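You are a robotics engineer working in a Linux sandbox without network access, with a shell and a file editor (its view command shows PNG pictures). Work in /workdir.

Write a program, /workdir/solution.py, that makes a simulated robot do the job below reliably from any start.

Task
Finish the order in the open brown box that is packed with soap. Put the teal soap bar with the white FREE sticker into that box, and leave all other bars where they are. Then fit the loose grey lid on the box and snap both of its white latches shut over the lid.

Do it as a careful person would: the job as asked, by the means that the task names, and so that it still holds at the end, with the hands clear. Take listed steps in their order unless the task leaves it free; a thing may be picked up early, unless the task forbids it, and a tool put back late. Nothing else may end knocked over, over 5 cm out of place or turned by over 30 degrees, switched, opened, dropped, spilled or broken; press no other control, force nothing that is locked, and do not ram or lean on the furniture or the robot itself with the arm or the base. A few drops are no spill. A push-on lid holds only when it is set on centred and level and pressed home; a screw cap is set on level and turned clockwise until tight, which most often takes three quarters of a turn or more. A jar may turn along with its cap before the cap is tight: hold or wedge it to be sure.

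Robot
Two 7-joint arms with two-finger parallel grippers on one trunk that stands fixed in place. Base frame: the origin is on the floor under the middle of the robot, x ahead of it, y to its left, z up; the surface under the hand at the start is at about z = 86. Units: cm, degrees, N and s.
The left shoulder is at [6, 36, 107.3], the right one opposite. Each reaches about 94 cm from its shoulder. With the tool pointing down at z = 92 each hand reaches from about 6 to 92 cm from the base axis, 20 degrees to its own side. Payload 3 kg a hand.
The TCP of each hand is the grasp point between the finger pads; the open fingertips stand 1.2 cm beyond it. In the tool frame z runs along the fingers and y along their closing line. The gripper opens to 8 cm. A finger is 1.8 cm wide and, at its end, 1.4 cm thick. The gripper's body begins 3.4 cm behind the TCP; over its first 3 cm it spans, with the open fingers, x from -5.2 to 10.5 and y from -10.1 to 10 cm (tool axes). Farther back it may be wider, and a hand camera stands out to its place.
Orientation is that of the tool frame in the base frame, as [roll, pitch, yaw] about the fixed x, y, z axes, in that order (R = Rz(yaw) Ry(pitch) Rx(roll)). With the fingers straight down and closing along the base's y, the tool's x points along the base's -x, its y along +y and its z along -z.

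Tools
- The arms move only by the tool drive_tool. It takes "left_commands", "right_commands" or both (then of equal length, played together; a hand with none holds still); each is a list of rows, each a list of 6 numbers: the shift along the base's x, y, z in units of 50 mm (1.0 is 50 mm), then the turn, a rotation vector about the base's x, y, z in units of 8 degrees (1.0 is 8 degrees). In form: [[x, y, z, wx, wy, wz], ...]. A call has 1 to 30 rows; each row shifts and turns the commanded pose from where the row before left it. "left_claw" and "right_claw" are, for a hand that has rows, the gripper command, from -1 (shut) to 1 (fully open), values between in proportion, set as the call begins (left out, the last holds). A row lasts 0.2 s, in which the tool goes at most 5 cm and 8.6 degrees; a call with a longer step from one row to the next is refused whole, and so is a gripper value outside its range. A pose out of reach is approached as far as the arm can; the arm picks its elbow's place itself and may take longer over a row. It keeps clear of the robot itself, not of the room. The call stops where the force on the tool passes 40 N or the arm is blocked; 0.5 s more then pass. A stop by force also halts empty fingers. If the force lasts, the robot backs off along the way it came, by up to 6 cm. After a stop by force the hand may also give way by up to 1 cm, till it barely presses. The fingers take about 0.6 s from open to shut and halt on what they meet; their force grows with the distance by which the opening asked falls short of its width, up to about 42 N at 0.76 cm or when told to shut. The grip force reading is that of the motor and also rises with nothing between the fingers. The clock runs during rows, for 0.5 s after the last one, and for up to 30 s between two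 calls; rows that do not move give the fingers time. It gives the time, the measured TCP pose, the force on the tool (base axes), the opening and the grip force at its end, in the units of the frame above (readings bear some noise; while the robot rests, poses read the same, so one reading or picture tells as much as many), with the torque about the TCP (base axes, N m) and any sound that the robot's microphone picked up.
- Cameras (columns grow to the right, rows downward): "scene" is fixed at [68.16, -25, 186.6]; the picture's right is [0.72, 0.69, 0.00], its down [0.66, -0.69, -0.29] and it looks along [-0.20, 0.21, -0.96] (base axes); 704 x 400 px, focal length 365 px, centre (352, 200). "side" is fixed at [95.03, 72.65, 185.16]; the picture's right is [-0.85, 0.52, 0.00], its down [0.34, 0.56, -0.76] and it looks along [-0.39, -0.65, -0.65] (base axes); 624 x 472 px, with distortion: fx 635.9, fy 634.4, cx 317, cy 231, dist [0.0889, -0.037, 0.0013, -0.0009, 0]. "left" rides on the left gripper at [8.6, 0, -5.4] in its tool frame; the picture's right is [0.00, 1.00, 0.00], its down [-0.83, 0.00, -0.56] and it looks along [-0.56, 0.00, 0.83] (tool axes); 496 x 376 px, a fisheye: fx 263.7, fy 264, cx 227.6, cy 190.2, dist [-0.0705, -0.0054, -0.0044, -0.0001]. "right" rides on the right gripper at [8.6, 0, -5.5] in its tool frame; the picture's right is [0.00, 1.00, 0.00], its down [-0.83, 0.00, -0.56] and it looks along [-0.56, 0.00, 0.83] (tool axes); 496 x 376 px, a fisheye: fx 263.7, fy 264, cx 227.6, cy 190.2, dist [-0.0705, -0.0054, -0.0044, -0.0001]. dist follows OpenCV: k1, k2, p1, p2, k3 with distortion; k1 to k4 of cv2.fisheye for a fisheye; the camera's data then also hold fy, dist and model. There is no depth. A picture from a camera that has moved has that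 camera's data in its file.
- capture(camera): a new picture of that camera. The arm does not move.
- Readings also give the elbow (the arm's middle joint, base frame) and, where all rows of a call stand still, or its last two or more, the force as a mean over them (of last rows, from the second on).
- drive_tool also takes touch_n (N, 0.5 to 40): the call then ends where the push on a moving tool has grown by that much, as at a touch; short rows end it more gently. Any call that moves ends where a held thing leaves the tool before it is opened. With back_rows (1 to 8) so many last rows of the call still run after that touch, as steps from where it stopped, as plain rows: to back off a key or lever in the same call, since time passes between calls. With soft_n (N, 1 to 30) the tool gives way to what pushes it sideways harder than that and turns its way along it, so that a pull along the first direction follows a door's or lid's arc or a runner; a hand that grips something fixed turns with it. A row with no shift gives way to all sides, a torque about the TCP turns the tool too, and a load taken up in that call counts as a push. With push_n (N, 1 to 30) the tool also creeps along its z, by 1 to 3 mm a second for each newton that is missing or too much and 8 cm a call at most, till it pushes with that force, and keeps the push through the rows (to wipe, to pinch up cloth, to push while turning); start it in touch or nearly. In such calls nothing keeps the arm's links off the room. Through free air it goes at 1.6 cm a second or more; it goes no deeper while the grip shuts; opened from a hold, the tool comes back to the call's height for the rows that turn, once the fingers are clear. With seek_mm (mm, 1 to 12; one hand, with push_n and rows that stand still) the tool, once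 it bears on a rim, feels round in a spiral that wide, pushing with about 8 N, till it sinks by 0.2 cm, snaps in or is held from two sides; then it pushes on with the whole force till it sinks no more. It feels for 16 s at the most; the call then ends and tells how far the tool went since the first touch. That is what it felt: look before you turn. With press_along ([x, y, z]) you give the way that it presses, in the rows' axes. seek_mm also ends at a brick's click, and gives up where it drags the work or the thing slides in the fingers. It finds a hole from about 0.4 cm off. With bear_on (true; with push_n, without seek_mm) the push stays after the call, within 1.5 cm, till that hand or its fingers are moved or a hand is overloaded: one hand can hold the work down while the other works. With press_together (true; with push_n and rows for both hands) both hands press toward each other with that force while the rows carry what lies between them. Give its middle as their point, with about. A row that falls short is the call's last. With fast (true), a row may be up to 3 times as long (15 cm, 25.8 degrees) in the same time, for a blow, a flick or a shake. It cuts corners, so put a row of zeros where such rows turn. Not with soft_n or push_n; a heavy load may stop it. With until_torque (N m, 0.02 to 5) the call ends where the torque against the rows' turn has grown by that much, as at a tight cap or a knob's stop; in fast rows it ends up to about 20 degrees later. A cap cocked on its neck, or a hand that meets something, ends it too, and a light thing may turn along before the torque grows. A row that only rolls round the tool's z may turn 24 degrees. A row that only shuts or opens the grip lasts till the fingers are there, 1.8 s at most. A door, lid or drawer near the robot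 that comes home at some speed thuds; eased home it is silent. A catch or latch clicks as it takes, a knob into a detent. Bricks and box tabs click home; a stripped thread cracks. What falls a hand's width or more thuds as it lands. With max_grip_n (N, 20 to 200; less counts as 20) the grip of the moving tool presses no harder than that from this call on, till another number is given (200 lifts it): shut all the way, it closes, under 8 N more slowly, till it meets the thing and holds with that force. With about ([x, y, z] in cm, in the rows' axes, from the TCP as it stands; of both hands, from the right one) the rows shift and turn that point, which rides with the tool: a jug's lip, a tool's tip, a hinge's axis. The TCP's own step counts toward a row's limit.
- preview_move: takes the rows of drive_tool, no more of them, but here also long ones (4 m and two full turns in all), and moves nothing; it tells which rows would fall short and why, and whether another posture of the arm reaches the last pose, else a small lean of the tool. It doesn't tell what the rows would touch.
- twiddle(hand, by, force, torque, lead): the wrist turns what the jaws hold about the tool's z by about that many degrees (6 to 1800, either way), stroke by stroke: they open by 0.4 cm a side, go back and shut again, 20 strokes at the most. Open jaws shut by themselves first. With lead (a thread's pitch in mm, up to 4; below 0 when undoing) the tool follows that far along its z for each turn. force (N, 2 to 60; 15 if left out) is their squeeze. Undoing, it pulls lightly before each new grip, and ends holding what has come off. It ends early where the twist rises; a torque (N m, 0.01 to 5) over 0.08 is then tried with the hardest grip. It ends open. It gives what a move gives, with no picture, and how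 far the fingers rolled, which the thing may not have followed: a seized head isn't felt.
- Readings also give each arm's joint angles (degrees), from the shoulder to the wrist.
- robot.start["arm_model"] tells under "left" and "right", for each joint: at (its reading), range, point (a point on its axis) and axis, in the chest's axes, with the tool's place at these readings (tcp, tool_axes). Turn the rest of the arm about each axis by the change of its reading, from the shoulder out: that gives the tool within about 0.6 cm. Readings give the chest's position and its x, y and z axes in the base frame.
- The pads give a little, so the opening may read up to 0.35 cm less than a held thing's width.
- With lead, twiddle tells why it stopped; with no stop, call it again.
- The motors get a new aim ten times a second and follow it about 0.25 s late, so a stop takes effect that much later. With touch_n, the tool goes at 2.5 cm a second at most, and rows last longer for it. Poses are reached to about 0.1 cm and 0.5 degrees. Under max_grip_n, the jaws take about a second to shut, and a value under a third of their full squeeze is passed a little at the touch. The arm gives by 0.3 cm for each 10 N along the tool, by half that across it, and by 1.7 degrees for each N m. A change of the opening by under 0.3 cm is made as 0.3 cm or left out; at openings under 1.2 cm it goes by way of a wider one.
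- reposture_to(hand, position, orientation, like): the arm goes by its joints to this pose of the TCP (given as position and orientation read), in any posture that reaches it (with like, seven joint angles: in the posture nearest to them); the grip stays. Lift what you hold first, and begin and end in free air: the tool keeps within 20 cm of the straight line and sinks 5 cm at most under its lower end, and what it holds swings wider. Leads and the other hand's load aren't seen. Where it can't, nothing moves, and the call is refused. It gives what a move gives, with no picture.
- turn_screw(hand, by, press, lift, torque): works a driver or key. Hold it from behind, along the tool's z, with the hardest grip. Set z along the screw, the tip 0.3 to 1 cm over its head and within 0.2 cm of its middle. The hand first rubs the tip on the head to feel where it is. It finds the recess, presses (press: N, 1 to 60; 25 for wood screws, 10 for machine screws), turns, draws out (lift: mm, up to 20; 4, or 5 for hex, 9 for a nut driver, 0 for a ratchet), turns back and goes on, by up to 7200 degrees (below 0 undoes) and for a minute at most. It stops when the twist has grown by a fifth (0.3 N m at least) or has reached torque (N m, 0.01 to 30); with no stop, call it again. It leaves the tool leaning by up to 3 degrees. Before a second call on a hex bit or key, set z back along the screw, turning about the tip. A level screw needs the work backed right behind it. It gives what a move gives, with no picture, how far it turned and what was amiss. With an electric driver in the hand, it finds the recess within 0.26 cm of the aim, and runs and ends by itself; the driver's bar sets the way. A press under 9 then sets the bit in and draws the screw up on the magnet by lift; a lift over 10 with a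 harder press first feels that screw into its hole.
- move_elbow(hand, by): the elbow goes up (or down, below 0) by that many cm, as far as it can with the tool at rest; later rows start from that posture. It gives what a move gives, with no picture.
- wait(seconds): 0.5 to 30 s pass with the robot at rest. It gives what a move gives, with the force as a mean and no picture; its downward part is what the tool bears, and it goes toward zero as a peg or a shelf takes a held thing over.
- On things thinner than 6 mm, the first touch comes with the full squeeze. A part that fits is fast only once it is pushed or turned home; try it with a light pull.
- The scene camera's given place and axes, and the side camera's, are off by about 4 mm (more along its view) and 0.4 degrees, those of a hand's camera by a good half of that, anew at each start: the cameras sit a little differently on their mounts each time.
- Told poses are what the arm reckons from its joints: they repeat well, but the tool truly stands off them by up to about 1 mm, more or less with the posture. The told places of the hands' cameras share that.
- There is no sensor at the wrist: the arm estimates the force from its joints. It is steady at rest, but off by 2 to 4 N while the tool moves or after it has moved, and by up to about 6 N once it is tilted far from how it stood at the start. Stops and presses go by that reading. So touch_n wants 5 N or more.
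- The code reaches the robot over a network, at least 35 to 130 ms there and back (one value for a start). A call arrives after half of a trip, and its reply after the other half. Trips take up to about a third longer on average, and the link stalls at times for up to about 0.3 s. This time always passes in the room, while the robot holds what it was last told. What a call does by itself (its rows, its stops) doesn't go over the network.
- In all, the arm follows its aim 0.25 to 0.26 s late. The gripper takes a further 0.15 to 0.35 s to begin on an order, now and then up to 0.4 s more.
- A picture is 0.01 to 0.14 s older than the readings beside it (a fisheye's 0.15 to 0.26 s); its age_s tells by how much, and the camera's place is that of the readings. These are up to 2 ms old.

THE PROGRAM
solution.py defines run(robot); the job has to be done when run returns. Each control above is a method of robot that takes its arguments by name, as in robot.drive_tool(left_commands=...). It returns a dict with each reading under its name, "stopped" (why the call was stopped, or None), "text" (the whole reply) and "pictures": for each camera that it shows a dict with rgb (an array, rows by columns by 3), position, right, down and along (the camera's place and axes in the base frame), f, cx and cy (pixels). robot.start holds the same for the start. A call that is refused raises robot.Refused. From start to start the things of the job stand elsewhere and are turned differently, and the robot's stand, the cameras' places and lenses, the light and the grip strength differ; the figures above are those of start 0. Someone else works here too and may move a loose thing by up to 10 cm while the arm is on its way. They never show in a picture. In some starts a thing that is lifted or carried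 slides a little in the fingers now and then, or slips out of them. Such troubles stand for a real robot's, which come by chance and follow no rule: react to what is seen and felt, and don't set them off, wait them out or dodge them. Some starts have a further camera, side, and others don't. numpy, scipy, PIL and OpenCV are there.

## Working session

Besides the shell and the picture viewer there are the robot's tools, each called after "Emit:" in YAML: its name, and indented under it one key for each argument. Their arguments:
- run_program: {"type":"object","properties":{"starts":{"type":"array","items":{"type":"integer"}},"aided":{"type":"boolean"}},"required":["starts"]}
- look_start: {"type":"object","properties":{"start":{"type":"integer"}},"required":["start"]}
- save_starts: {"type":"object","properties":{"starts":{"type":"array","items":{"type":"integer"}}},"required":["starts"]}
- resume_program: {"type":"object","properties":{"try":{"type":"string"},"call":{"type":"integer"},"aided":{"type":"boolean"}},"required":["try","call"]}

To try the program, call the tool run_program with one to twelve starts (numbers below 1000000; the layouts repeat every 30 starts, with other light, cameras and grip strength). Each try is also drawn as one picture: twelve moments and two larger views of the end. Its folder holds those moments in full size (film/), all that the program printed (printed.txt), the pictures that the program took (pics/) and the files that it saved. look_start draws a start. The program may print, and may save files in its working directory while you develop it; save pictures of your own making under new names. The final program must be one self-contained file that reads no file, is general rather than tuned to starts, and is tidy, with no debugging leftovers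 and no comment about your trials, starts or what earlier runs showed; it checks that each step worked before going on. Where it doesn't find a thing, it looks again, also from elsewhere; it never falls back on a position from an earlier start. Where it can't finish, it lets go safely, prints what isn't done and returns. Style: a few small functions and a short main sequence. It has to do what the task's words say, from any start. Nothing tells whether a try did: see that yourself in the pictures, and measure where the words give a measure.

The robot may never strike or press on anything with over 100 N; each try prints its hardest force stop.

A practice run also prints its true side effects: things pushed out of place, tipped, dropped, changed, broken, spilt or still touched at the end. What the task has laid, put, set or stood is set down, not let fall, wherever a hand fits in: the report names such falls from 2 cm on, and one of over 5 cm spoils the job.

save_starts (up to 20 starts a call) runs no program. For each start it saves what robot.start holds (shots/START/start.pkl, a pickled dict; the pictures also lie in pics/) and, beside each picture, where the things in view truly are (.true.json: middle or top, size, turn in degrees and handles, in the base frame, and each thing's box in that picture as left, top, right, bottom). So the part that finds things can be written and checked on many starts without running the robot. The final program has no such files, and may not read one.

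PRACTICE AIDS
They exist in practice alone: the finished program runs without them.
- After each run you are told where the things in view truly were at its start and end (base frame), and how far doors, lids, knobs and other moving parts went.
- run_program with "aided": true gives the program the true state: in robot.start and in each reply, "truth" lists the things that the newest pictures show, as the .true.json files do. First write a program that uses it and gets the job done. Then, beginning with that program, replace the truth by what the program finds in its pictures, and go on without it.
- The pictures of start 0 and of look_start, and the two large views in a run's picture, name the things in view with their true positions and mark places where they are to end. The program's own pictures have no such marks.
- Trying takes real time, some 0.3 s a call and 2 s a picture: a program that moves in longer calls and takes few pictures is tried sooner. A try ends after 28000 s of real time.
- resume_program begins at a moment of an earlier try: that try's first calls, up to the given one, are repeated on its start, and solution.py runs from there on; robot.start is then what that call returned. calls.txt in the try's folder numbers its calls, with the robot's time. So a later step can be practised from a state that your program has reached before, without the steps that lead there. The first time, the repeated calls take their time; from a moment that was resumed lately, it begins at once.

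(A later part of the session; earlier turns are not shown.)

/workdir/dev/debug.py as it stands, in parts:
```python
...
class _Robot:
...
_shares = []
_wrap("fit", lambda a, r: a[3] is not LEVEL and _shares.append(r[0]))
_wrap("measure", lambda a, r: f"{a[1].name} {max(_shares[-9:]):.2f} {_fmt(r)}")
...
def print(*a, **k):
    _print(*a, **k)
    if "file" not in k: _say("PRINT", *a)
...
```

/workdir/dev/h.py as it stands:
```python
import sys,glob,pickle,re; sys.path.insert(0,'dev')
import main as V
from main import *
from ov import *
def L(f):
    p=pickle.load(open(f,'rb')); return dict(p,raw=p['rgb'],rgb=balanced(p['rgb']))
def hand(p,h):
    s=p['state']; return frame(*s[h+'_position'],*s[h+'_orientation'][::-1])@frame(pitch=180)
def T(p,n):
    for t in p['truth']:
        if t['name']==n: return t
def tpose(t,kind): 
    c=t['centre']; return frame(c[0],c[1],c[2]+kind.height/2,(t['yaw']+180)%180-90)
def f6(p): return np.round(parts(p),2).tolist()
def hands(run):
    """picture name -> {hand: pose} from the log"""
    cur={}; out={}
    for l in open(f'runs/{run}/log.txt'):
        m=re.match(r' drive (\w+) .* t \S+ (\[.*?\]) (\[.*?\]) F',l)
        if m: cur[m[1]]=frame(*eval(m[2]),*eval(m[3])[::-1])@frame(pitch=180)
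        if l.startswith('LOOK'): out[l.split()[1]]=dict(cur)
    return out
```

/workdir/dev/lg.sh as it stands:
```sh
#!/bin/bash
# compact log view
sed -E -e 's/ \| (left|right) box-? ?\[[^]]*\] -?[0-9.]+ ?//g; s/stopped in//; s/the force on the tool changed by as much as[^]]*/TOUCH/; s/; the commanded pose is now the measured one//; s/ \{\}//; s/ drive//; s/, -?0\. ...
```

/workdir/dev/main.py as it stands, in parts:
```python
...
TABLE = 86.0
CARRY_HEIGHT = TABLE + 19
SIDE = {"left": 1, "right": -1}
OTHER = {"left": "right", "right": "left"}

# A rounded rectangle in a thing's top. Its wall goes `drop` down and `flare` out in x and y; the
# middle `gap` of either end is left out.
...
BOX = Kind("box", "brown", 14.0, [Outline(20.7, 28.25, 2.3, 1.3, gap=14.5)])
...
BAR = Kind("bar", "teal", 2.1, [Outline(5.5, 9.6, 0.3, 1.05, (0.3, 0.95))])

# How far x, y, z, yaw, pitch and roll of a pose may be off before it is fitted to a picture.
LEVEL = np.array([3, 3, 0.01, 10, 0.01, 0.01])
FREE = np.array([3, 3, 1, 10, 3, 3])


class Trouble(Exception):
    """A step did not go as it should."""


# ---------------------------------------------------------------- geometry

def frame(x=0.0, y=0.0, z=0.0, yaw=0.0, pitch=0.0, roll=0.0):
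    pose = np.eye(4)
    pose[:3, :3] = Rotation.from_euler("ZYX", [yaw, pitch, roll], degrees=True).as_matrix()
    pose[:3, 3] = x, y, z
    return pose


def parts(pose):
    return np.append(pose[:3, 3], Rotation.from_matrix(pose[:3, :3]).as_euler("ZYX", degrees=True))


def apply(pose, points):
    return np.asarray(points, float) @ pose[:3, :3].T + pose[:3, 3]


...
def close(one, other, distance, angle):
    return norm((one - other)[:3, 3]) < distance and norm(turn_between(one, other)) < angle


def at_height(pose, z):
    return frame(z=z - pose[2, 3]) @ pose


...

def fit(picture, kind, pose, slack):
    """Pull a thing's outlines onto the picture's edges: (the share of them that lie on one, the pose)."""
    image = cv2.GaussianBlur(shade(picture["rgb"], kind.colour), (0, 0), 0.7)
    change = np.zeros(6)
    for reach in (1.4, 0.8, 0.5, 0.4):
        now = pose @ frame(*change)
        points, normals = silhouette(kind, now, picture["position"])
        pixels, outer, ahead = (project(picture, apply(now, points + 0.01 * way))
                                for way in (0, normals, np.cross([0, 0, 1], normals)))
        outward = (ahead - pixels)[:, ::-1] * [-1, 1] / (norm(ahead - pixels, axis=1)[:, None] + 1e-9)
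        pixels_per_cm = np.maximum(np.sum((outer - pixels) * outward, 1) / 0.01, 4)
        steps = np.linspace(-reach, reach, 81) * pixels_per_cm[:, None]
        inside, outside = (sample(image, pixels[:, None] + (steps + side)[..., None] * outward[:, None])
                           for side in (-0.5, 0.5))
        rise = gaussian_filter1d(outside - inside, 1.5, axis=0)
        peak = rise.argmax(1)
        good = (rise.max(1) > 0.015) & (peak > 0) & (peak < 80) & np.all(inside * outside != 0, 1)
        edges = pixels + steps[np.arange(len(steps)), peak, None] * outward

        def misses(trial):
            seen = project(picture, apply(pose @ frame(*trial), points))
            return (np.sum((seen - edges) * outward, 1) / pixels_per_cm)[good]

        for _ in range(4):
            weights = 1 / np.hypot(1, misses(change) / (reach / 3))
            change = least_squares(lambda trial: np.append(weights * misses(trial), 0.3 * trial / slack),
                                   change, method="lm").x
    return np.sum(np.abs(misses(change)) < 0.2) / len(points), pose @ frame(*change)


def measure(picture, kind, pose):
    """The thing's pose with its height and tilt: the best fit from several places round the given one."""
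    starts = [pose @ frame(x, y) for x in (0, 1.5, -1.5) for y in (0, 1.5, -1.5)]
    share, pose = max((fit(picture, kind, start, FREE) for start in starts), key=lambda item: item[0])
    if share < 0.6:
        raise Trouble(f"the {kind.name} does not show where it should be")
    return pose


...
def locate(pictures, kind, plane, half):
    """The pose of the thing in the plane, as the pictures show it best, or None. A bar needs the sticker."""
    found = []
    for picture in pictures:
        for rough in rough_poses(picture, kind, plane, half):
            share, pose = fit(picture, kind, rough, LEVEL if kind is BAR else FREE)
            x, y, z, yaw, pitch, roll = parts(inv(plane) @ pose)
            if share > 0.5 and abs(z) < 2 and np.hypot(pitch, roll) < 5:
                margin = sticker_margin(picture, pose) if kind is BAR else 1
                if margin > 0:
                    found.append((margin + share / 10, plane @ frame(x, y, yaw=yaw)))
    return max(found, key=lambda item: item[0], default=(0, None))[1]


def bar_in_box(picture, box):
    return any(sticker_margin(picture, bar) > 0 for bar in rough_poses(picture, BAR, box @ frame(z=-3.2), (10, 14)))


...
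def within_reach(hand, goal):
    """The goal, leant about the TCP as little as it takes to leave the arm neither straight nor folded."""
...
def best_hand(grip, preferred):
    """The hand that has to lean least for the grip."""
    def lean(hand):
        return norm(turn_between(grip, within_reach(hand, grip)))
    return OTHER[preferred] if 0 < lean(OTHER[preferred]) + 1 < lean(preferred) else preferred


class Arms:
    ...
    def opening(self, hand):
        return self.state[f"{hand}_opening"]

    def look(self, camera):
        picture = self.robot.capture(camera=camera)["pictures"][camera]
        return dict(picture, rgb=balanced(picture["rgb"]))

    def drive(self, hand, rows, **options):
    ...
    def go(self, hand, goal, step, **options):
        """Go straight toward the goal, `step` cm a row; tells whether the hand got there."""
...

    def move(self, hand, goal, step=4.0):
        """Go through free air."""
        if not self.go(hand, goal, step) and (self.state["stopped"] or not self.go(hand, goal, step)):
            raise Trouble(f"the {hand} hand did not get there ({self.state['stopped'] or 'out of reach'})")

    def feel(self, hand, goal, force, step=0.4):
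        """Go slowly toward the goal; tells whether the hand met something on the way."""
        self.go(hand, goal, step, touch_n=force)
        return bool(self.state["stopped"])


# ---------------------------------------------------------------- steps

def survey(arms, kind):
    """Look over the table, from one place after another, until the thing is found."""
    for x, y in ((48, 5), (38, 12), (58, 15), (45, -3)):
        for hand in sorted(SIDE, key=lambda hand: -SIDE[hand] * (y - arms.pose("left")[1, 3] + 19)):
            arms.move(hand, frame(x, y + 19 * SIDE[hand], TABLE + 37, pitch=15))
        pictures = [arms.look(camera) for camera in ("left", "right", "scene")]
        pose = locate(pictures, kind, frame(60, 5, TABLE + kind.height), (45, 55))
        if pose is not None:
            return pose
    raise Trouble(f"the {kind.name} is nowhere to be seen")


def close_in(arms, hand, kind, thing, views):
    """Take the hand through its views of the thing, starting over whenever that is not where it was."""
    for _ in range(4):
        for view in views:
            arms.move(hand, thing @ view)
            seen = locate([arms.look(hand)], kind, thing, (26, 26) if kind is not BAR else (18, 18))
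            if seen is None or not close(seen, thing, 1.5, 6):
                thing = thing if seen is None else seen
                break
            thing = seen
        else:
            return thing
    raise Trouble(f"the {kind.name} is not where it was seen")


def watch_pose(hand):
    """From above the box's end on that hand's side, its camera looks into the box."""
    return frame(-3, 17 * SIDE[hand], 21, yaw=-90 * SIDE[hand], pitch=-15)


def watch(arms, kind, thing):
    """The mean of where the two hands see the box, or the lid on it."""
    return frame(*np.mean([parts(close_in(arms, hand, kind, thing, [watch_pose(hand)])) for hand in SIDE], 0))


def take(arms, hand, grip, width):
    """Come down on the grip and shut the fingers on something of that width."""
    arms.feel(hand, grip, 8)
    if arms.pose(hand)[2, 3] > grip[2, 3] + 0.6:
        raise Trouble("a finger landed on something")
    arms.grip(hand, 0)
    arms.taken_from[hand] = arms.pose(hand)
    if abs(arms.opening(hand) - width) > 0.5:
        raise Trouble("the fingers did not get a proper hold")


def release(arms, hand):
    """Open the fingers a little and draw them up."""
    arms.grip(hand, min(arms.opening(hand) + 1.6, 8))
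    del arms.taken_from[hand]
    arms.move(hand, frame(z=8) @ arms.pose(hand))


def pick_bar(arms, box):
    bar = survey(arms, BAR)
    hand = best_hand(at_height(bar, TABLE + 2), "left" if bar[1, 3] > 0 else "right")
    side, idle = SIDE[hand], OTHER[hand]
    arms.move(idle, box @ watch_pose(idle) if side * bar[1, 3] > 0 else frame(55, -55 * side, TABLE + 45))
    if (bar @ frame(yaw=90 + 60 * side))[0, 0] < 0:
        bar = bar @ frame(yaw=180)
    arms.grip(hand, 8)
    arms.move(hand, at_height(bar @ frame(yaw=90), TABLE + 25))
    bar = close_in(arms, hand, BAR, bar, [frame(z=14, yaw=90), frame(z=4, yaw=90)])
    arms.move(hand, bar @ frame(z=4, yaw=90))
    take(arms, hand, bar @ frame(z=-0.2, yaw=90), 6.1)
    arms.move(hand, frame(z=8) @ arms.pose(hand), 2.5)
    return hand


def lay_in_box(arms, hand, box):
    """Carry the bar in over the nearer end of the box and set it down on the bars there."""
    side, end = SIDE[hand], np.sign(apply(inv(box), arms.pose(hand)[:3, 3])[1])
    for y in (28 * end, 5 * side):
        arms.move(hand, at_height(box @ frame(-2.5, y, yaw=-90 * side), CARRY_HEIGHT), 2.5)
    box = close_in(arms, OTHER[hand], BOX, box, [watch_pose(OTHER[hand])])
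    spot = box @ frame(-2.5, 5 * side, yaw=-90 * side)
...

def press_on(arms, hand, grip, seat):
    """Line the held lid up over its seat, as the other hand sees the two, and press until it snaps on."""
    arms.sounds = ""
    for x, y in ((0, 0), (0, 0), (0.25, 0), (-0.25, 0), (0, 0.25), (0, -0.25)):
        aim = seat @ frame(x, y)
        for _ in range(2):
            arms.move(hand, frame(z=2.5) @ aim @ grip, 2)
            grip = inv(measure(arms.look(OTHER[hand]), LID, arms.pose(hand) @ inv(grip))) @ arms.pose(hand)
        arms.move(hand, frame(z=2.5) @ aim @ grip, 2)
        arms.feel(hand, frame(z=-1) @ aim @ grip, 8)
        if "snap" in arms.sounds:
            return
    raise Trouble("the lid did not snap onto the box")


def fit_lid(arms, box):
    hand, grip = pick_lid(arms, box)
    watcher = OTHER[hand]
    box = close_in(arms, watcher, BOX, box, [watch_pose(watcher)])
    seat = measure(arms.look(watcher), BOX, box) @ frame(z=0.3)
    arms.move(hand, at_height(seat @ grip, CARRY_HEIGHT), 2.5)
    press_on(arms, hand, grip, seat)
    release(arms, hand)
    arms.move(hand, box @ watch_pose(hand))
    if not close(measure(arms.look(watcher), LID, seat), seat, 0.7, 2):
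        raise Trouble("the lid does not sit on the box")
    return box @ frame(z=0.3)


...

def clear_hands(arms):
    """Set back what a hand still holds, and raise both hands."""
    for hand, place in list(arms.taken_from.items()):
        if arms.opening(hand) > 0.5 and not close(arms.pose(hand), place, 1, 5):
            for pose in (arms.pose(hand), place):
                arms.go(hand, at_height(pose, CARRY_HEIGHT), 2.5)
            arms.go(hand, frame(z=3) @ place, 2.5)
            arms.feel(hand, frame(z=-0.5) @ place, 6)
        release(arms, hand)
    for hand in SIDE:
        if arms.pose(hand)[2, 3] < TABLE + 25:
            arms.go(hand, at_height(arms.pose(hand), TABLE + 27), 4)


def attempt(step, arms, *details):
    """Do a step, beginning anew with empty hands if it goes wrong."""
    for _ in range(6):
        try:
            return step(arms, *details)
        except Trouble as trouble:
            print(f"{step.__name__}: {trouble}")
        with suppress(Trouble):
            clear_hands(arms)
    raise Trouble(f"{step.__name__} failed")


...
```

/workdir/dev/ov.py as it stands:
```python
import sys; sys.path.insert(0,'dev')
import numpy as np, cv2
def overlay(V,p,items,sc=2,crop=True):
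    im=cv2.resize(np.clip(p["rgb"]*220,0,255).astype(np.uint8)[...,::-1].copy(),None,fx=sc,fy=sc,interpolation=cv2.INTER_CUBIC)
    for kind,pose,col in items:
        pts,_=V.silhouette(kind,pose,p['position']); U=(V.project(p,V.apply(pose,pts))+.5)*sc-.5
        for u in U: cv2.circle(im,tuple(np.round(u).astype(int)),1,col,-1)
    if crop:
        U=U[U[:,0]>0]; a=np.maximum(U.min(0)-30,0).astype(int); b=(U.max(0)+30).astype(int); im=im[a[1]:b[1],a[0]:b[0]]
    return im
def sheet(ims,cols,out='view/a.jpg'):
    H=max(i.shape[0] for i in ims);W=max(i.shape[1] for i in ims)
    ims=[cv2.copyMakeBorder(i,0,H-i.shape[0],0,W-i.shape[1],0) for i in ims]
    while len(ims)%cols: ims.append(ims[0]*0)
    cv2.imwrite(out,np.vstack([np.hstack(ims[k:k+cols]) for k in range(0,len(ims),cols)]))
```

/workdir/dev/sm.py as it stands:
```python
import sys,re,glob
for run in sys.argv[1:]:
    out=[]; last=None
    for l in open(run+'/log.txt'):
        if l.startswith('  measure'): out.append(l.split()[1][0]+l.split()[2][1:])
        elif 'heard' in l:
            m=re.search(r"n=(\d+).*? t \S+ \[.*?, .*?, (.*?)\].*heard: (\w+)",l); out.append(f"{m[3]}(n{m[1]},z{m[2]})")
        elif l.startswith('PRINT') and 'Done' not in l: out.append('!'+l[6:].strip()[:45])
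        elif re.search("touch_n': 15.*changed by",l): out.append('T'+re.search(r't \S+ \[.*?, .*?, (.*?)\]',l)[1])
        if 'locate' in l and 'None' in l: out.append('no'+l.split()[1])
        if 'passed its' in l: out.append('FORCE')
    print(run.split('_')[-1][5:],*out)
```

Emit:
run_program:
  starts: [0,2,1,6]
  aided: true

```text
start 0: the program ran to its end; ended at 45 s after 28 calls; force stops 0; side effects: packed mint top was dropped, not set down; stickered soap bar was let fall 17 cm into its place; picture: runs/014_start0/film.png
truly, at the start (base frame, cm): stickered soap bar middle [47.8, 16.0, 87.0], turned 30.0 degrees; storage box middle [68.7, -13.3, 93.0], turned -88.0 degrees; left box-one latch middle [68.1, 1.6, 98.2], turned to 170.0 degrees (shut 0.0, open 170.0); right box-one latch middle [69.2, -28.1, 98.2], turned to 170.0 degrees (shut 0.0, open 170.0); soap bar middle [66.6, -18.9, 93.6], turned -87.0 degrees; soap bar middle [66.0, -19.1, 91.5], turned -88.0 degrees; soap bar middle [73.8, -18.7, 93.7], turned -86.0 degrees; soap bar middle [65.6, -19.2, 89.4], turned -88.0 degrees; soap bar middle [73.5, -18.9, 91.6], turned -87.0 degrees; soap bar middle [66.2, -7.4, 93.6], turned -88.0 degrees; soap bar middle [65.2, -19.2, 87.3], turned -88.0 degrees; soap bar middle [73.1, -19.0, 89.5], turned -87.0 degrees; soap bar middle [73.4, -7.0, 93.7], turned -89.0 degrees; soap bar middle [65.5, -7.5, 91.5], turned -88.0 degrees; soap bar middle [78.1, 35.4, 88.4], turned -150.0 degrees; soap bar middle [72.6, -18.9, 87.4], turned -86.0 degrees
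truly, at the end (base frame, cm): stickered soap bar middle [69.5, 15.5, 87.0], turned -95.0 degrees; storage box middle [68.7, -13.3, 93.0], turned -88.0 degrees; left box-one latch middle [68.1, 1.6, 98.2], turned to 170.0 degrees (shut 0.0, open 170.0); right box-one latch middle [69.2, -28.1, 98.2], turned to 170.0 degrees (shut 0.0, open 170.0); soap bar middle [66.6, -19.0, 93.6], turned -87.0 degrees; soap bar middle [73.8, -18.7, 93.7], turned -86.0 degrees; soap bar middle [66.0, -19.1, 91.5], turned -88.0 degrees; soap bar middle [66.2, -7.4, 93.6], turned -88.0 degrees; soap bar middle [73.4, -18.9, 91.6], turned -87.0 degrees; soap bar middle [73.4, -7.0, 93.7], turned -89.0 degrees; soap bar middle [65.5, -7.5, 91.5], turned -88.0 degrees; soap bar middle [65.6, -19.2, 89.4], turned -88.0 degrees; soap bar middle [73.0, -19.0, 89.5], turned -87.0 degrees; soap bar middle [73.0, -7.2, 91.6], turned -89.0 degrees; soap bar middle [65.1, -7.6, 89.4], turned -88.0 degrees; soap bar middle [65.2, -19.2, 87.3], turned -88.0 degrees
truly, parts that move: left box-one latch turns from 0 (shut) to 170 (open) degrees: 170 at the start, 170 to 170 on the way, 170 at the end; right box-one latch turns from 0 (shut) to 170 (open) degrees: 170 at the start, 170 to 170 on the way, 170 at the end
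drop at 20

start 2: the program crashed; ended at 42 s after 28 calls; force stops 0; side effects: none; picture: runs/014_start2/film.png
truly, at the start (base frame, cm): stickered soap bar middle [58.3, 36.7, 87.0], turned -146.0 degrees; storage box middle [68.7, -8.3, 93.0], turned -88.0 degrees; left box-one latch middle [68.1, 6.6, 98.2], turned to 170.0 degrees (shut 0.0, open 170.0); right box-one latch middle [69.2, -23.1, 98.2], turned to 170.0 degrees (shut 0.0, open 170.0); soap bar middle [66.6, -13.9, 93.6], turned -87.0 degrees; soap bar middle [66.0, -14.1, 91.5], turned -88.0 degrees; soap bar middle [65.6, -14.2, 89.4], turned -88.0 degrees; soap bar middle [73.9, -13.7, 93.7], turned -86.0 degrees; soap bar middle [66.2, -2.4, 93.6], turned -88.0 degrees; soap bar middle [65.2, -14.2, 87.3], turned -88.0 degrees; soap bar middle [73.5, -13.9, 91.6], turned -87.0 degrees; soap bar middle [65.5, -2.5, 91.5], turned -88.0 degrees; box lid middle [44.0, -5.0, 86.7], turned -90.0 degrees; soap bar middle [73.1, -14.0, 89.5], turned -87.0 degrees; soap bar middle [65.1, -2.6, 89.4], turned -88.0 degrees; soap bar middle [73.4, -2.0, 93.7], turned -89.0 degrees
truly, at the end (base frame, cm): 
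truly, parts that move: left box-one latch turns from 0 (shut) to 170 (open) degrees: 170 at the start, 170 to 170 on the way, 170 at the end; right box-one latch turns from 0 (shut) to 170 (open) degrees: 170 at the start, 170 to 170 on the way, 170 at the end
Traceback (most recent call last):
  File "solution.py", line 588, in run
    for y_ in (28, y): arms.move(hand, at_height(box @ frame(-2.5, y_, yaw=-90), CARRY_HEIGHT), 2.5)
                       ~~~~~~~~~^^^^^^^^^^^^^^^^^^^^^^^^^^^^^^^^^^^^^^^^^^^^^^^^^^^^^^^^^^^^^^^^^^^^
  File "solution.py", line 327, in move
    if not self.go(hand, goal, step) and (self.state["stopped"] or not self.go(hand, goal, step)):
           ~~~~~~~^^^^^^^^^^^^^^^^^^
  File "solution.py", line 320, in go
    self.drive(hand, rows[first:first + 30], **options)
    ~~~~~~~~~~^^^^^^^^^^^^^^^^^^^^^^^^^^^^^^^^^^^^^^^^^
  File "solution.py", line 305, in drive
    raise Trouble(f"what the {hand} hand held slipped out")
<run_path>.Trouble: what the left hand held slipped out

start 1: the program crashed; ended at 39 s after 29 calls; force stops 0; side effects: stickered soap bar was let fall 3 cm into its place; picture: runs/014_start1/film.png
truly, at the start (base frame, cm): stickered soap bar middle [43.6, 35.7, 87.0], turned -41.0 degrees; storage box middle [73.7, -3.3, 93.0], turned -88.0 degrees; left box-one latch middle [73.1, 11.6, 98.2], turned to 170.0 degrees (shut 0.0, open 170.0); right box-one latch middle [74.2, -18.1, 98.2], turned to 170.0 degrees (shut 0.0, open 170.0); soap bar middle [71.2, 2.6, 93.6], turned -88.0 degrees; soap bar middle [71.6, -9.0, 93.6], turned -87.0 degrees; soap bar middle [70.5, 2.5, 91.5], turned -88.0 degrees; box lid middle [49.0, 0.0, 86.7], turned -90.0 degrees; soap bar middle [71.0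, -9.1, 91.5], turned -88.0 degrees; soap bar middle [70.1, 2.4, 89.4], turned -88.0 degrees
truly, at the end (base frame, cm): 
truly, parts that move: left box-one latch turns from 0 (shut) to 170 (open) degrees: 170 at the start, 170 to 170 on the way, 170 at the end; right box-one latch turns from 0 (shut) to 170 (open) degrees: 170 at the start, 170 to 170 on the way, 170 at the end
Traceback (most recent call last):
  File "solution.py", line 586, in run
    hand = pick_bar(arms, box)
  File "solution.py", line 405, in pick_bar
    arms.move(hand, frame(z=8) @ arms.pose(hand), 2.5)
    ~~~~~~~~~^^^^^^^^^^^^^^^^^^^^^^^^^^^^^^^^^^^^^^^^^
  File "solution.py", line 327, in move
    if not self.go(hand, goal, step) and (self.state["stopped"] or not self.go(hand, goal, step)):
           ~~~~~~~^^^^^^^^^^^^^^^^^^
  File "solution.py", line 320, in go
    self.drive(hand, rows[first:first + 30], **options)
    ~~~~~~~~~~^^^^^^^^^^^^^^^^^^^^^^^^^^^^^^^^^^^^^^^^^
  File "solution.py", line 305, in drive
    raise Trouble(f"what the {hand} hand held slipped out")
<run_path>.Trouble: what the left hand held slipped out

start 6: the program ran to its end; ended at 45 s after 28 calls; force stops 0; side effects: stickered soap bar was let fall 4 cm into its place; picture: runs/014_start6/film.png
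truly, at the start (base frame, cm): stickered soap bar middle [44.4, 23.7, 87.0], turned -150.0 degrees; storage box middle [63.7, -13.3, 93.0], turned -88.0 degrees; left box-one latch middle [63.1, 1.6, 98.2], turned to 170.0 degrees (shut 0.0, open 170.0); right box-one latch middle [64.2, -28.1, 98.2], turned to 170.0 degrees (shut 0.0, open 170.0); soap bar middle [61.2, -7.4, 93.6], turned -88.0 degrees; soap bar middle [61.6, -18.9, 93.6], turned -87.0 degrees; soap bar middle [68.4, -7.0, 93.7], turned -89.0 degrees; soap bar middle [60.5, -7.5, 91.5], turned -88.0 degrees; soap bar middle [61.0, -19.1, 91.5], turned -88.0 degrees; soap bar middle [68.0, -7.2, 91.6], turned -89.0 degrees; soap bar middle [60.1, -7.6, 89.4], turned -88.0 degrees; soap bar middle [60.6, -19.2, 89.4], turned -88.0 degrees; soap bar middle [67.6, -7.2, 89.5], turned -90.0 degrees; soap bar middle [68.8, -18.7, 93.7], turned -86.0 degrees; soap bar middle [59.8, -7.6, 87.3], turned -88.0 degrees; soap bar middle [60.2, -19.2, 87.3], turned -88.0 degrees
truly, at the end (base frame, cm): stickered soap bar middle [60.7, -3.9, 98.4], turned 92.0 degrees; storage box middle [63.7, -13.3, 93.0], turned -88.0 degrees; left box-one latch middle [63.1, 1.6, 98.2], turned to 170.0 degrees (shut 0.0, open 170.0); right box-one latch middle [64.2, -28.1, 98.2], turned to 170.0 degrees (shut 0.0, open 170.0); soap bar middle [61.6, -18.9, 93.6], turned -87.0 degrees; soap bar middle [68.8, -18.7, 93.7], turned -87.0 degrees; soap bar middle [61.0, -19.1, 91.5], turned -88.0 degrees; soap bar middle [61.2, -7.4, 93.6], turned -88.0 degrees; soap bar middle [68.4, -18.9, 91.6], turned -87.0 degrees; soap bar middle [68.4, -7.0, 93.7], turned -89.0 degrees; soap bar middle [60.6, -19.2, 89.4],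 turned -88.0 degrees; soap bar middle [60.5, -7.5, 91.5], turned -88.0 degrees; soap bar middle [68.0, -19.0, 89.5], turned -87.0 degrees; soap bar middle [68.0, -7.2, 91.6], turned -89.0 degrees; soap bar middle [60.2, -19.2, 87.3], turned -88.0 degrees; soap bar middle [60.1, -7.6, 89.4], turned -88.0 degrees
truly, parts that move: left box-one latch turns from 0 (shut) to 170 (open) degrees: 170 at the start, 170 to 170 on the way, 170 at the end; right box-one latch turns from 0 (shut) to 170 (open) degrees: 170 at the start, 170 to 170 on the way, 170 at the end
drop at 11
```

```bash
cd /workdir && tail -14 runs/014_start1/log.txt | bash dev/lg.sh | sed -E 's/el \[[^]]*\]//' | cut -c1-170; echo; tail -3 runs/014_start2/log.txt | bash dev/lg.sh | sed -E 's/el \[[^]]*\]//'| cut -c1-170; grep LOOK runs/014_start{0,6}/log.txt | grep -E "left" | tail -9 | bash dev/lg.sh | cut -c1-80 | sed -n '4p;$p'
```

```text
  locate bar None (0.3s)
 left n=1 t 28.6 [44.13,37.3,102.11] [180.0,0.1,138.0] F [-1.4,-0.1,-1.7] op 8.0  
LOOK 10_left 
  locate bar [51.02,41.77,88.1,-131.41] (0.6s)
 left n=3 t 30.4 [51.02,41.75,102.12] [-179.6,0.0,139.0] F [-1.1,0.0,-0.4] op 8.0  
LOOK 11_left 
  locate bar [51.16,41.87,88.1,-132.15] (0.3s)
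 left n=3 t 31.9 [51.14,41.86,92.08] [179.5,-0.2,137.9] F [-1.4,-1.7,-0.3] op 8.0  
LOOK 12_left 
  locate bar [50.84,42.18,88.1,-132.88] (0.4s)
 left n=1 t 33.1 [50.91,42.2,92.08] [-179.9,0.0,137.2] F [-0.8,-0.9,-0.1] op 8.0  
 left n=11 {'touch_n': 8} t 35.9 [50.77,42.17,87.99] [-179.9,0.0,137.2] F [-1.5,-0.1,-0.7] op 8.0  
 left n=1 {'left_claw': -1.0} t 37.5 [50.77,42.17,87.97] [-179.9,0.0,136.8] F [-1.3,-0.5,-1.1] op 6.08  
 left n=4 t 38.9 [50.73,42.24,95.97] [179.9,0.2,136.8] F [-0.2,0.7,0.4] op 2.76  [' row 4 (left hand): the held thing left the tool']

 left n=1 {'left_claw': -1.0} t 39.5 [58.52,36.59,88.01] [179.8,-0.1,34.7] F [-0.5,0.2,-0.8] op 6.05  
 left n=4 t 40.8 [58.53,36.56,96.02] [179.8,-0.1,34.7] F [1.2,0.5,-3.8] op 6.05  
 left n=9 t 42.3 [61.4,28.77,100.03] [-179.9,-0.4,60.8] F [0.5,0.3,-2.8] op 0.0  ['heard: thud',' row 5 (left hand): the held thing left the tool']
runs/014_start6/log.txt:LOOK 04_left bar [44.4,23.7,87.0] -150.0 0 | box [63.7,-
runs/014_start6/log.txt:LOOK 09_left bar [60.7,-3.9,98.4] 92.0 38 | box [63.7,-1
```

```bash
cd /workdir && python3 - <<'EOF'
import sys,json; sys.path.insert(0,'dev')
from h import *
rng=np.random.default_rng(0)
foot=np.array([(x,y,0) for x in np.linspace(-5.2,5.2,5) for y in np.linspace(-10,10,11)]+[(-10.5,y,0) for y in (-3,0,3)])
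def clear(box,hand):
    P=apply(inv(box)@hand,foot)
    d=lambda hx,hy: np.hypot(np.maximum(abs(P[:,0])-hx,0),np.maximum(abs(P[:,1])-hy,0)).min()
    return min(d(10.6,14.3),d(6.5,16.6))
tot=[]
for s in range(30):
    things={}
    for f in glob.glob(f'shots/{s}/pics/*.true.json'):
        j=json.load(open(f)); j=j if isinstance(j,list) else j.get('things',j.get('truth'))
        for t in j: things[t['name']]=t
    if 'stickered soap bar' not in things: print(s,'?'); continue
    bar=tpose(things['stickered soap bar'],BAR); box=tpose(things['storage box'],BOX)
    if (bar@frame(yaw=150))[0,0]<0: bar=bar@frame(yaw=180)
    c0=clear(box,bar@frame(yaw=90)); hits=[]
    for _ in range(200):
        a=rng.uniform(0,2*np.pi); r=rng.uniform(3,10)
        hits.append(clear(box,frame(r*np.cos(a),r*np.sin(a))@bar@frame(yaw=90))<0.3)
    tot.append(np.mean(hits))
    if np.mean(hits)>0: print(s,np.round(parts(inv(box)@bar)[[0,1,3]]).tolist(),round(c0,1),np.mean(hits))
print(np.mean(tot))
EOF
```

```text
0 [-20.0, 30.0, 118.0] 8.1 0.04
3 [9.0, 35.0, -73.0] 7.7 0.03
7 [-16.0, 32.0, -109.0] 7.8 0.03
17 [5.0, 35.0, -132.0] 7.6 0.08
22 [-21.0, 26.0, -87.0] 4.6 0.16
26 ?
27 [-13.0, 34.0, -113.0] 8.5 0.025
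29 [-19.0, 30.0, 170.0] 7.8 0.035
0.013793103448275864
```

```bash
cd /workdir && python3 - <<'EOF'
s=open('dev/main.py').read()
old=s[s.index('# A rounded rectangle'):s.index('class Trouble')]
new='''# How far x, y, z, yaw, pitch and roll of a pose may be off before it is fitted to a picture.
LEVEL = np.array([3, 3, 0.01, 10, 0.01, 0.01])
FREE = np.array([3, 3, 1, 10, 3, 3])

# A rounded rectangle in a thing's top. Its wall goes `drop` down and `flare` out in x and y; the
# middle `gap` of either end is left out.
Outline = namedtuple("Outline", "width length radius drop flare gap", defaults=(0, (0, 0), 0))
# A thing counts as seen when at least the share `enough` of its outlines lies on edges of the picture.
Kind = namedtuple("Kind", "name colour height slack enough outlines")
BOX = Kind("box", "brown", 14.0, FREE, 0.65, [Outline(20.7, 28.25, 2.3, 1.3, gap=14.5)])
LID = Kind("lid", "grey", 1.4, FREE, 0.62, [Outline(21.9, 29.45, 2.6, 1.4, gap=12.0), Outline(17.95, 25.5, 1.3)])
BAR = Kind("bar", "teal", 2.1, LEVEL, 0.5, [Outline(5.5, 9.6, 0.3, 1.05, (0.3, 0.95))])


'''
s=s.replace(old,new)
s=s.replace('def fit(picture, kind, pose, slack):','def fit(picture, kind, pose):').replace('0.3 * trial / slack)','0.3 * trial / kind.slack)')
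s=s.replace('fit(picture, kind, start, FREE)','fit(picture, kind, start)').replace('    if share < 0.6:\n','    if share < kind.enough:\n')
s=s.replace('fit(picture, kind, rough, LEVEL if kind is BAR else FREE)','fit(picture, kind, rough)').replace('if share > 0.5 and abs(z)','if share > kind.enough and abs(z)')

old=s[s.index('    def move(self'):s.index('    def feel(')]
new='''    def move(self, hand, goal, step=4.0):
        """Go through free air; on the way down close to the table, stop at any touch."""
        guard = {"touch_n": 12} if goal[2, 3] < min(TABLE + 10, self.pose(hand)[2, 3] - 1) else {}
        for _ in range(2):
            if self.go(hand, goal, step, **guard):
                return
            if self.state["stopped"]:
                break
        raise Trouble(f"the {hand} hand did not get there ({self.state['stopped'] or 'out of reach'})")

'''
s=s.replace(old,new)

old=s[s.index('def survey('):s.index('def close_in')]
new='''def survey(arms, kind, *other_planes):
    """Look from one place after another, until the thing is found on the table or in one of the planes."""
    planes = [(frame(60, 5, TABLE + kind.height), (45, 55))] + [(plane, (26, 26)) for plane in other_planes]
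    for x, y in ((48, 5), (38, 12), (58, 15), (45, -3)):
        for hand in sorted(SIDE, key=lambda hand: -SIDE[hand] * (y - arms.pose("left")[1, 3] + 19)):
            arms.move(hand, frame(x, y + 19 * SIDE[hand], TABLE + 37, pitch=15))
        pictures = [arms.look(camera) for camera in ("left", "right", "scene")]
        for plane, half in planes:
            pose = locate(pictures, kind, plane, half)
            if pose is not None:
                return pose
    raise Trouble(f"the {kind.name} is nowhere to be seen")


'''
s=s.replace(old,new)

old=s[s.index('def take('):s.index('def press_on')]
new='''def take(arms, hand, grip, width):
    """Come down on the grip and shut the fingers on something of that width."""
    arms.move(hand, grip @ frame(z=3.5))
    arms.feel(hand, grip, 8)
    if not close(arms.pose(hand), within_reach(hand, grip), 0.7, 5):
        raise Trouble("a finger landed on something")
    arms.grip(hand, 0)
    arms.taken_from[hand] = arms.pose(hand)
    if abs(arms.opening(hand) - width) > 0.5:
        raise Trouble("the fingers did not get a proper hold")


def release(arms, hand):
    """Open the fingers a little and draw them up."""
    arms.grip(hand, min(arms.opening(hand) + 1.6, 8))
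    del arms.taken_from[hand]
    arms.move(hand, frame(z=8) @ arms.pose(hand))


def set_down(arms, hand, place):
    for pose in (arms.pose(hand), place):
        arms.go(hand, at_height(pose, CARRY_HEIGHT), 2.5)
    arms.feel(hand, frame(z=-0.5) @ place, 6)
    release(arms, hand)


def pick_bar(arms, box):
    """Take the bar with the sticker across its width and lift it; tells which hand has it."""
    bar = survey(arms, BAR)
    hand = best_hand(at_height(bar, TABLE + 2), "left" if bar[1, 3] > 0 else "right")
    side, idle = SIDE[hand], OTHER[hand]
    arms.move(idle, box @ watch_pose(idle) if side * bar[1, 3] > 0 else frame(55, -55 * side, TABLE + 45))
    if (bar @ frame(yaw=90 + 60 * side))[0, 0] < 0:
        bar = bar @ frame(yaw=180)
    arms.grip(hand, 8)
    arms.move(hand, at_height(bar @ frame(yaw=90), TABLE + 25))
    bar = close_in(arms, hand, BAR, bar, [frame(z=14, yaw=90), frame(z=4, yaw=90)])
    take(arms, hand, bar @ frame(z=-0.65, yaw=90), 6.1)
    arms.move(hand, frame(z=8) @ arms.pose(hand), 2.5)
    return hand


def lay_in_box(arms, hand, box):
    """Carry the bar in over the nearer end of the box and set it down on the bars there."""
    side, end = SIDE[hand], np.sign(apply(inv(box), arms.pose(hand)[:3, 3])[1])
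    outside, spot = (box @ frame(-2.5, y, yaw=-90 * side) for y in (28 * end, 5 * side))
    for place in (outside, spot):
        arms.move(hand, at_height(place, CARRY_HEIGHT), 2.5)
    if not arms.feel(hand, spot @ frame(z=-6), 6, 0.3) or arms.pose(hand)[2, 3] > box[2, 3] - 1:
        raise Trouble("the bar did not come to rest in the box")
    release(arms, hand)
    arms.move(hand, spot @ frame(z=12))


def pack_bar(arms):
    box = watch(arms, BOX, survey(arms, BOX))
    if not any(bar_in_box(arms.look(hand), box) for hand in SIDE):
        lay_in_box(arms, pick_bar(arms, box), box)
        if not any(bar_in_box(arms.look(hand), box) for hand in SIDE):
            raise Trouble("the bar does not show in the box")
    return box


def rim_grip(hand, x):
    """A hand's pose in the lid's frame when it pinches the middle of a long rim."""
    return frame(x, 0, 0.35, yaw=-90 * SIDE[hand])


def pick_lid(arms, box):
    """Take the lid by its near rim and hold it up beside the box; tells which hand has it."""
    beside = at_height(box @ frame(-25), TABLE + LID.height)
    on_top, leaning = box @ frame(z=1.2), box @ frame(-19.5, 0, -5.8, pitch=-40)
    lid = survey(arms, LID, on_top, leaning)
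    hand = best_hand(lid @ frame(-10), "right")
    arms.move(OTHER[hand], box @ watch_pose(OTHER[hand]))
    arms.grip(hand, 4.8)
    if lid[2, 2] < 0.9:
        take(arms, hand, lid @ rim_grip(hand, 10), 2.1)
        set_down(arms, hand, beside @ rim_grip(hand, 10))
        arms.grip(hand, 4.8)
        lid = beside
    lid = close_in(arms, hand, LID, lid, [frame(-3, 4 * SIDE[hand], 24, yaw=-90 * SIDE[hand])])
    take(arms, hand, lid @ rim_grip(hand, -10), 2.1)
    for place in (arms.pose(hand), beside @ rim_grip(hand, -10)):
        arms.move(hand, at_height(place, CARRY_HEIGHT), 2)
    return hand


'''
s=s.replace(old,new)
s=s.replace('''    hand, grip = pick_lid(arms, box)
    watcher = OTHER[hand]
''','''    hand = pick_lid(arms, box)
    watcher, grip = OTHER[hand], rim_grip(hand, -10)
''')
old=s[s.index('def clear_hands('):s.index('def attempt')]
new='''def clear_hands(arms):
    """Set back what a hand still holds, and raise both hands."""
    for hand, place in list(arms.taken_from.items()):
        if arms.opening(hand) > 0.5 and not close(arms.pose(hand), place, 1, 5):
            set_down(arms, hand, place)
        else:
            release(arms, hand)
    for hand in SIDE:
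        if arms.pose(hand)[2, 3] < TABLE + 25:
            arms.go(hand, at_height(arms.pose(hand), TABLE + 27), 4)


'''
s=s.replace(old,new)
open('dev/main.py','w').write(s)
d=open('dev/debug.py').read()
d=d.replace('a[3] is not LEVEL and _shares.append(r[0])','_shares.append(r[0])')
open('dev/debug.py','w').write(d)
EOF
cat > dev/droptest.py <<'EOF'

# ---- development test: open the fingers at a chosen place of the carry, then go on
def run(robot):
    arms = Arms(_Robot(robot))
    box = watch(arms, BOX, survey(arms, BOX))
    k = int(round(robot.start["left_position"][0] * 100 + robot.start["left_position"][1] * 100)) % 4
    hand = pick_lid(arms, box)
    x = (-3, -16, -13, -8)[k]
    arms.move(hand, at_height(box @ frame(x) @ rim_grip(hand, -10), CARRY_HEIGHT), 2.5)
    print("drop at", x)
    arms.grip(hand, 6); arms.drive(hand, [[0] * 6] * 5); arms.taken_from.clear()
    clear_hands(arms)
    with suppress(Trouble):
        attempt(fit_lid, arms, box)
        print("fitted")
EOF
cat dev/main.py dev/debug.py dev/droptest.py > solution.py; python3 -c "import solution"; rm -f log.txt
```

```text
(no output)
```

Emit:
run_program:
  starts: [0,2,1,6]
  aided: true

```text
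start 0: the program ran to its end; ended at 126 s after 61 calls; force stops 0; side effects: none; picture: runs/015_start0/film.png
truly, at the start (base frame, cm): stickered soap bar middle [47.8, 16.0, 87.0], turned 30.0 degrees; storage box middle [68.7, -13.3, 93.0], turned -88.0 degrees; left box-one latch middle [68.1, 1.6, 98.2], turned to 170.0 degrees (shut 0.0, open 170.0); right box-one latch middle [69.2, -28.1, 98.2], turned to 170.0 degrees (shut 0.0, open 170.0); soap bar middle [66.6, -18.9, 93.6], turned -87.0 degrees; soap bar middle [66.0, -19.1, 91.5], turned -88.0 degrees; soap bar middle [73.8, -18.7, 93.7], turned -86.0 degrees; soap bar middle [65.6, -19.2, 89.4], turned -88.0 degrees; soap bar middle [73.5, -18.9, 91.6], turned -87.0 degrees; soap bar middle [66.2, -7.4, 93.6], turned -88.0 degrees; soap bar middle [65.2, -19.2, 87.3], turned -88.0 degrees; soap bar middle [73.1, -19.0, 89.5], turned -87.0 degrees; soap bar middle [73.4, -7.0, 93.7], turned -89.0 degrees; soap bar middle [65.5, -7.5, 91.5], turned -88.0 degrees; soap bar middle [78.1, 35.4, 88.4], turned -150.0 degrees; soap bar middle [72.6, -18.9, 87.4], turned -86.0 degrees
truly, at the end (base frame, cm): stickered soap bar middle [47.8, 16.0, 87.0], turned 30.0 degrees; storage box middle [68.7, -13.3, 93.0], turned -88.0 degrees; left box-one latch middle [68.1, 1.6, 98.2], turned to 170.0 degrees (shut 0.0, open 170.0); right box-one latch middle [69.2, -28.1, 98.2], turned to 170.0 degrees (shut 0.0, open 170.0); box lid middle [68.7, -13.3, 99.6], turned -88.0 degrees; soap bar middle [66.6, -19.0, 93.6], turned -87.0 degrees; soap bar middle [66.2, -7.4, 93.6], turned -88.0 degrees; soap bar middle [73.8, -18.8, 93.6], turned -87.0 degrees; soap bar middle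 [73.3, -7.0, 93.6], turned -89.0 degrees; soap bar middle [73.4, -18.9, 91.5], turned -87.0 degrees; soap bar middle [65.6, -19.2, 89.4], turned -88.0 degrees; soap bar middle [65.2, -19.2, 87.3], turned -88.0 degrees; soap bar middle [83.8, 9.7, 87.0], turned -89.0 degrees
truly, parts that move: left box-one latch turns from 0 (shut) to 170 (open) degrees: 170 at the start, 170 to 170 on the way, 170 at the end; right box-one latch turns from 0 (shut) to 170 (open) degrees: 170 at the start, 170 to 170 on the way, 170 at the end
drop at -3
fitted

start 2: the program ran to its end; ended at 146 s after 64 calls; force stops 0; side effects: none; picture: runs/015_start2/film.png
truly, at the start (base frame, cm): stickered soap bar middle [58.3, 36.7, 87.0], turned -146.0 degrees; storage box middle [68.7, -8.3, 93.0], turned -88.0 degrees; left box-one latch middle [68.1, 6.6, 98.2], turned to 170.0 degrees (shut 0.0, open 170.0); right box-one latch middle [69.2, -23.1, 98.2], turned to 170.0 degrees (shut 0.0, open 170.0); soap bar middle [66.6, -13.9, 93.6], turned -87.0 degrees; soap bar middle [66.0, -14.1, 91.5], turned -88.0 degrees; soap bar middle [65.6, -14.2, 89.4], turned -88.0 degrees; soap bar middle [73.9, -13.7, 93.7], turned -86.0 degrees; soap bar middle [66.2, -2.4, 93.6], turned -88.0 degrees; soap bar middle [65.2, -14.2, 87.3], turned -88.0 degrees; soap bar middle [73.5, -13.9, 91.6], turned -87.0 degrees; soap bar middle [65.5, -2.5, 91.5], turned -88.0 degrees; box lid middle [44.0, -5.0, 86.7], turned -90.0 degrees; soap bar middle [73.1, -14.0, 89.5], turned -87.0 degrees; soap bar middle [65.1, -2.6, 89.4], turned -88.0 degrees; soap bar middle [73.4, -2.0, 93.7], turned -89.0 degrees
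truly, at the end (base frame, cm): stickered soap bar middle [58.3, 36.7, 87.0], turned -146.0 degrees; storage box middle [68.8, -8.2, 93.0], turned -88.0 degrees; left box-one latch middle [68.2, 6.6, 98.2], turned to 170.0 degrees (shut 0.0, open 170.0); right box-one latch middle [69.4, -23.1, 98.2], turned to 170.0 degrees (shut 0.0, open 170.0); box lid middle [68.8, -8.2, 99.6], turned -88.0 degrees; soap bar middle [66.3, -2.3, 93.6], turned -88.0 degrees; soap bar middle [66.7, -13.9, 93.6], turned -87.0 degrees; soap bar middle [73.5, -2.0, 93.6], turned -89.0 degrees; soap bar middle [73.9, -13.7, 93.6], turned -87.0 degrees; soap bar middle [65.6, -2.5, 91.5], turned -88.0 degrees; soap bar middle [73.1, -2.2, 91.5], turned -88.0 degrees; soap bar middle [65.7, -14.2, 89.4], turned -88.0 degrees; soap bar middle [65.3, -14.2, 87.3], turned -88.0 degrees; soap bar middle [64.9, -2.6, 87.3], turned -88.0 degrees; soap bar middle [83.8, 14.7, 87.0], turned -89.0 degrees
truly, parts that move: left box-one latch turns from 0 (shut) to 170 (open) degrees: 170 at the start, 170 to 170 on the way, 170 at the end; right box-one latch turns from 0 (shut) to 170 (open) degrees: 170 at the start, 170 to 170 on the way, 170 at the end
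drop at -16
fitted

start 1: the program ran to its end; ended at 148 s after 64 calls; force stops 0; side effects: none; picture: runs/015_start1/film.png
truly, at the start (base frame, cm): stickered soap bar middle [43.6, 35.7, 87.0], turned -41.0 degrees; storage box middle [73.7, -3.3, 93.0], turned -88.0 degrees; left box-one latch middle [73.1, 11.6, 98.2], turned to 170.0 degrees (shut 0.0, open 170.0); right box-one latch middle [74.2, -18.1, 98.2], turned to 170.0 degrees (shut 0.0, open 170.0); soap bar middle [71.2, 2.6, 93.6], turned -88.0 degrees; soap bar middle [71.6, -9.0, 93.6], turned -87.0 degrees; soap bar middle [70.5, 2.5, 91.5], turned -88.0 degrees; box lid middle [49.0, 0.0, 86.7], turned -90.0 degrees; soap bar middle [71.0, -9.1, 91.5], turned -88.0 degrees; soap bar middle [70.1, 2.4, 89.4], turned -88.0 degrees
truly, at the end (base frame, cm): stickered soap bar middle [43.6, 35.7, 87.0], turned -41.0 degrees; storage box middle [73.7, -3.3, 93.0], turned -88.0 degrees; left box-one latch middle [73.1, 11.6, 98.2], turned to 170.0 degrees (shut 0.0, open 170.0); right box-one latch middle [74.2, -18.1, 98.2], turned to 170.0 degrees (shut 0.0, open 170.0); box lid middle [73.7, -3.3, 99.6], turned -88.0 degrees; soap bar middle [71.2, 2.6, 93.6], turned -88.0 degrees; soap bar middle [71.6, -9.0, 93.6], turned -87.0 degrees; soap bar middle [78.3, 3.0, 93.6], turned -89.0 degrees; soap bar middle [78.8, -8.8, 93.6], turned -87.0 degrees; soap bar middle [71.0, -9.1, 91.5], turned -88.0 degrees; soap bar middle [70.5, 2.5, 91.5], turned -88.0 degrees; soap bar middle [78.4, -8.9, 91.5], turned -87.0 degrees; soap bar middle [77.9, 2.8, 91.5], turned -88.0 degrees; soap bar middle [70.6, -9.2, 89.4], turned -88.0 degrees; soap bar middle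 [78.0, -9.0, 89.4], turned -87.0 degrees; soap bar middle [70.2, -9.2, 87.3], turned -88.0 degrees
truly, parts that move: left box-one latch turns from 0 (shut) to 170 (open) degrees: 170 at the start, 170 to 170 on the way, 170 at the end; right box-one latch turns from 0 (shut) to 170 (open) degrees: 170 at the start, 170 to 170 on the way, 170 at the end
drop at -13
fitted

start 6: the program ran to its end; ended at 144 s after 66 calls; force stops 0; side effects: none; picture: runs/015_start6/film.png
truly, at the start (base frame, cm): stickered soap bar middle [44.4, 23.7, 87.0], turned -150.0 degrees; storage box middle [63.7, -13.3, 93.0], turned -88.0 degrees; left box-one latch middle [63.1, 1.6, 98.2], turned to 170.0 degrees (shut 0.0, open 170.0); right box-one latch middle [64.2, -28.1, 98.2], turned to 170.0 degrees (shut 0.0, open 170.0); soap bar middle [61.2, -7.4, 93.6], turned -88.0 degrees; soap bar middle [61.6, -18.9, 93.6], turned -87.0 degrees; soap bar middle [68.4, -7.0, 93.7], turned -89.0 degrees; soap bar middle [60.5, -7.5, 91.5], turned -88.0 degrees; soap bar middle [61.0, -19.1, 91.5], turned -88.0 degrees; soap bar middle [68.0, -7.2, 91.6], turned -89.0 degrees; soap bar middle [60.1, -7.6, 89.4], turned -88.0 degrees; soap bar middle [60.6, -19.2, 89.4], turned -88.0 degrees; soap bar middle [67.6, -7.2, 89.5], turned -90.0 degrees; soap bar middle [68.8, -18.7, 93.7], turned -86.0 degrees; soap bar middle [59.8, -7.6, 87.3], turned -88.0 degrees; soap bar middle [60.2, -19.2, 87.3], turned -88.0 degrees
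truly, at the end (base frame, cm): stickered soap bar middle [44.4, 23.7, 87.0], turned -150.0 degrees; storage box middle [63.7, -13.2, 93.0], turned -88.0 degrees; left box-one latch middle [63.1, 1.6, 98.2], turned to 170.0 degrees (shut 0.0, open 170.0); right box-one latch middle [64.2, -28.1, 98.2], turned to 170.0 degrees (shut 0.0, open 170.0); box lid middle [63.7, -13.2, 99.6], turned -88.0 degrees; soap bar middle [61.3, -7.3, 93.6], turned -88.0 degrees; soap bar middle [61.6, -18.9, 93.6], turned -87.0 degrees; soap bar middle [68.4, -7.0, 93.6], turned -89.0 degrees; soap bar middle [68.8, -18.8, 93.6], turned -87.0 degrees; soap bar middle [68.4, -18.9, 91.5], turned -87.0 degrees; soap bar middle [60.2, -7.6, 89.4], turned -88.0 degrees; soap bar middle [60.6, -19.2, 89.4], turned -88.0 degrees; soap bar middle [59.8, -7.6, 87.3], turned -88.0 degrees; soap bar middle [60.2, -19.1, 87.3], turned -88.0 degrees; soap bar middle [78.8, 9.7, 87.0], turned -89.0 degrees
truly, parts that move: left box-one latch turns from 0 (shut) to 170 (open) degrees: 170 at the start, 170 to 170 on the way, 170 at the end; right box-one latch turns from 0 (shut) to 170 (open) degrees: 170 at the start, 170 to 170 on the way, 170 at the end
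drop at -8
fitted
```

```bash
cd /workdir && python3 dev/sm.py runs/015_*; cat dev/main.py dev/debug.py > solution.py
```

```text
0 !drop at -3 nolid b.00 l.75 l.73 l.76 l.73 snap(n9,z100.82) l.00 !fitted
1 !drop at -13 nolid nolid b.00 l.76 l.76 snap(n10,z101.2) l.98 !fitted
2 !drop at -16 nolid nolid b.00 l.81 l.73 snap(n9,z101.05) l.00 !fitted
6 nolid nolid nolid !drop at -8 nolid b.00 l.77 l.77 l.79 l.78 snap(n9,z100.91) l.00 !fitted
```

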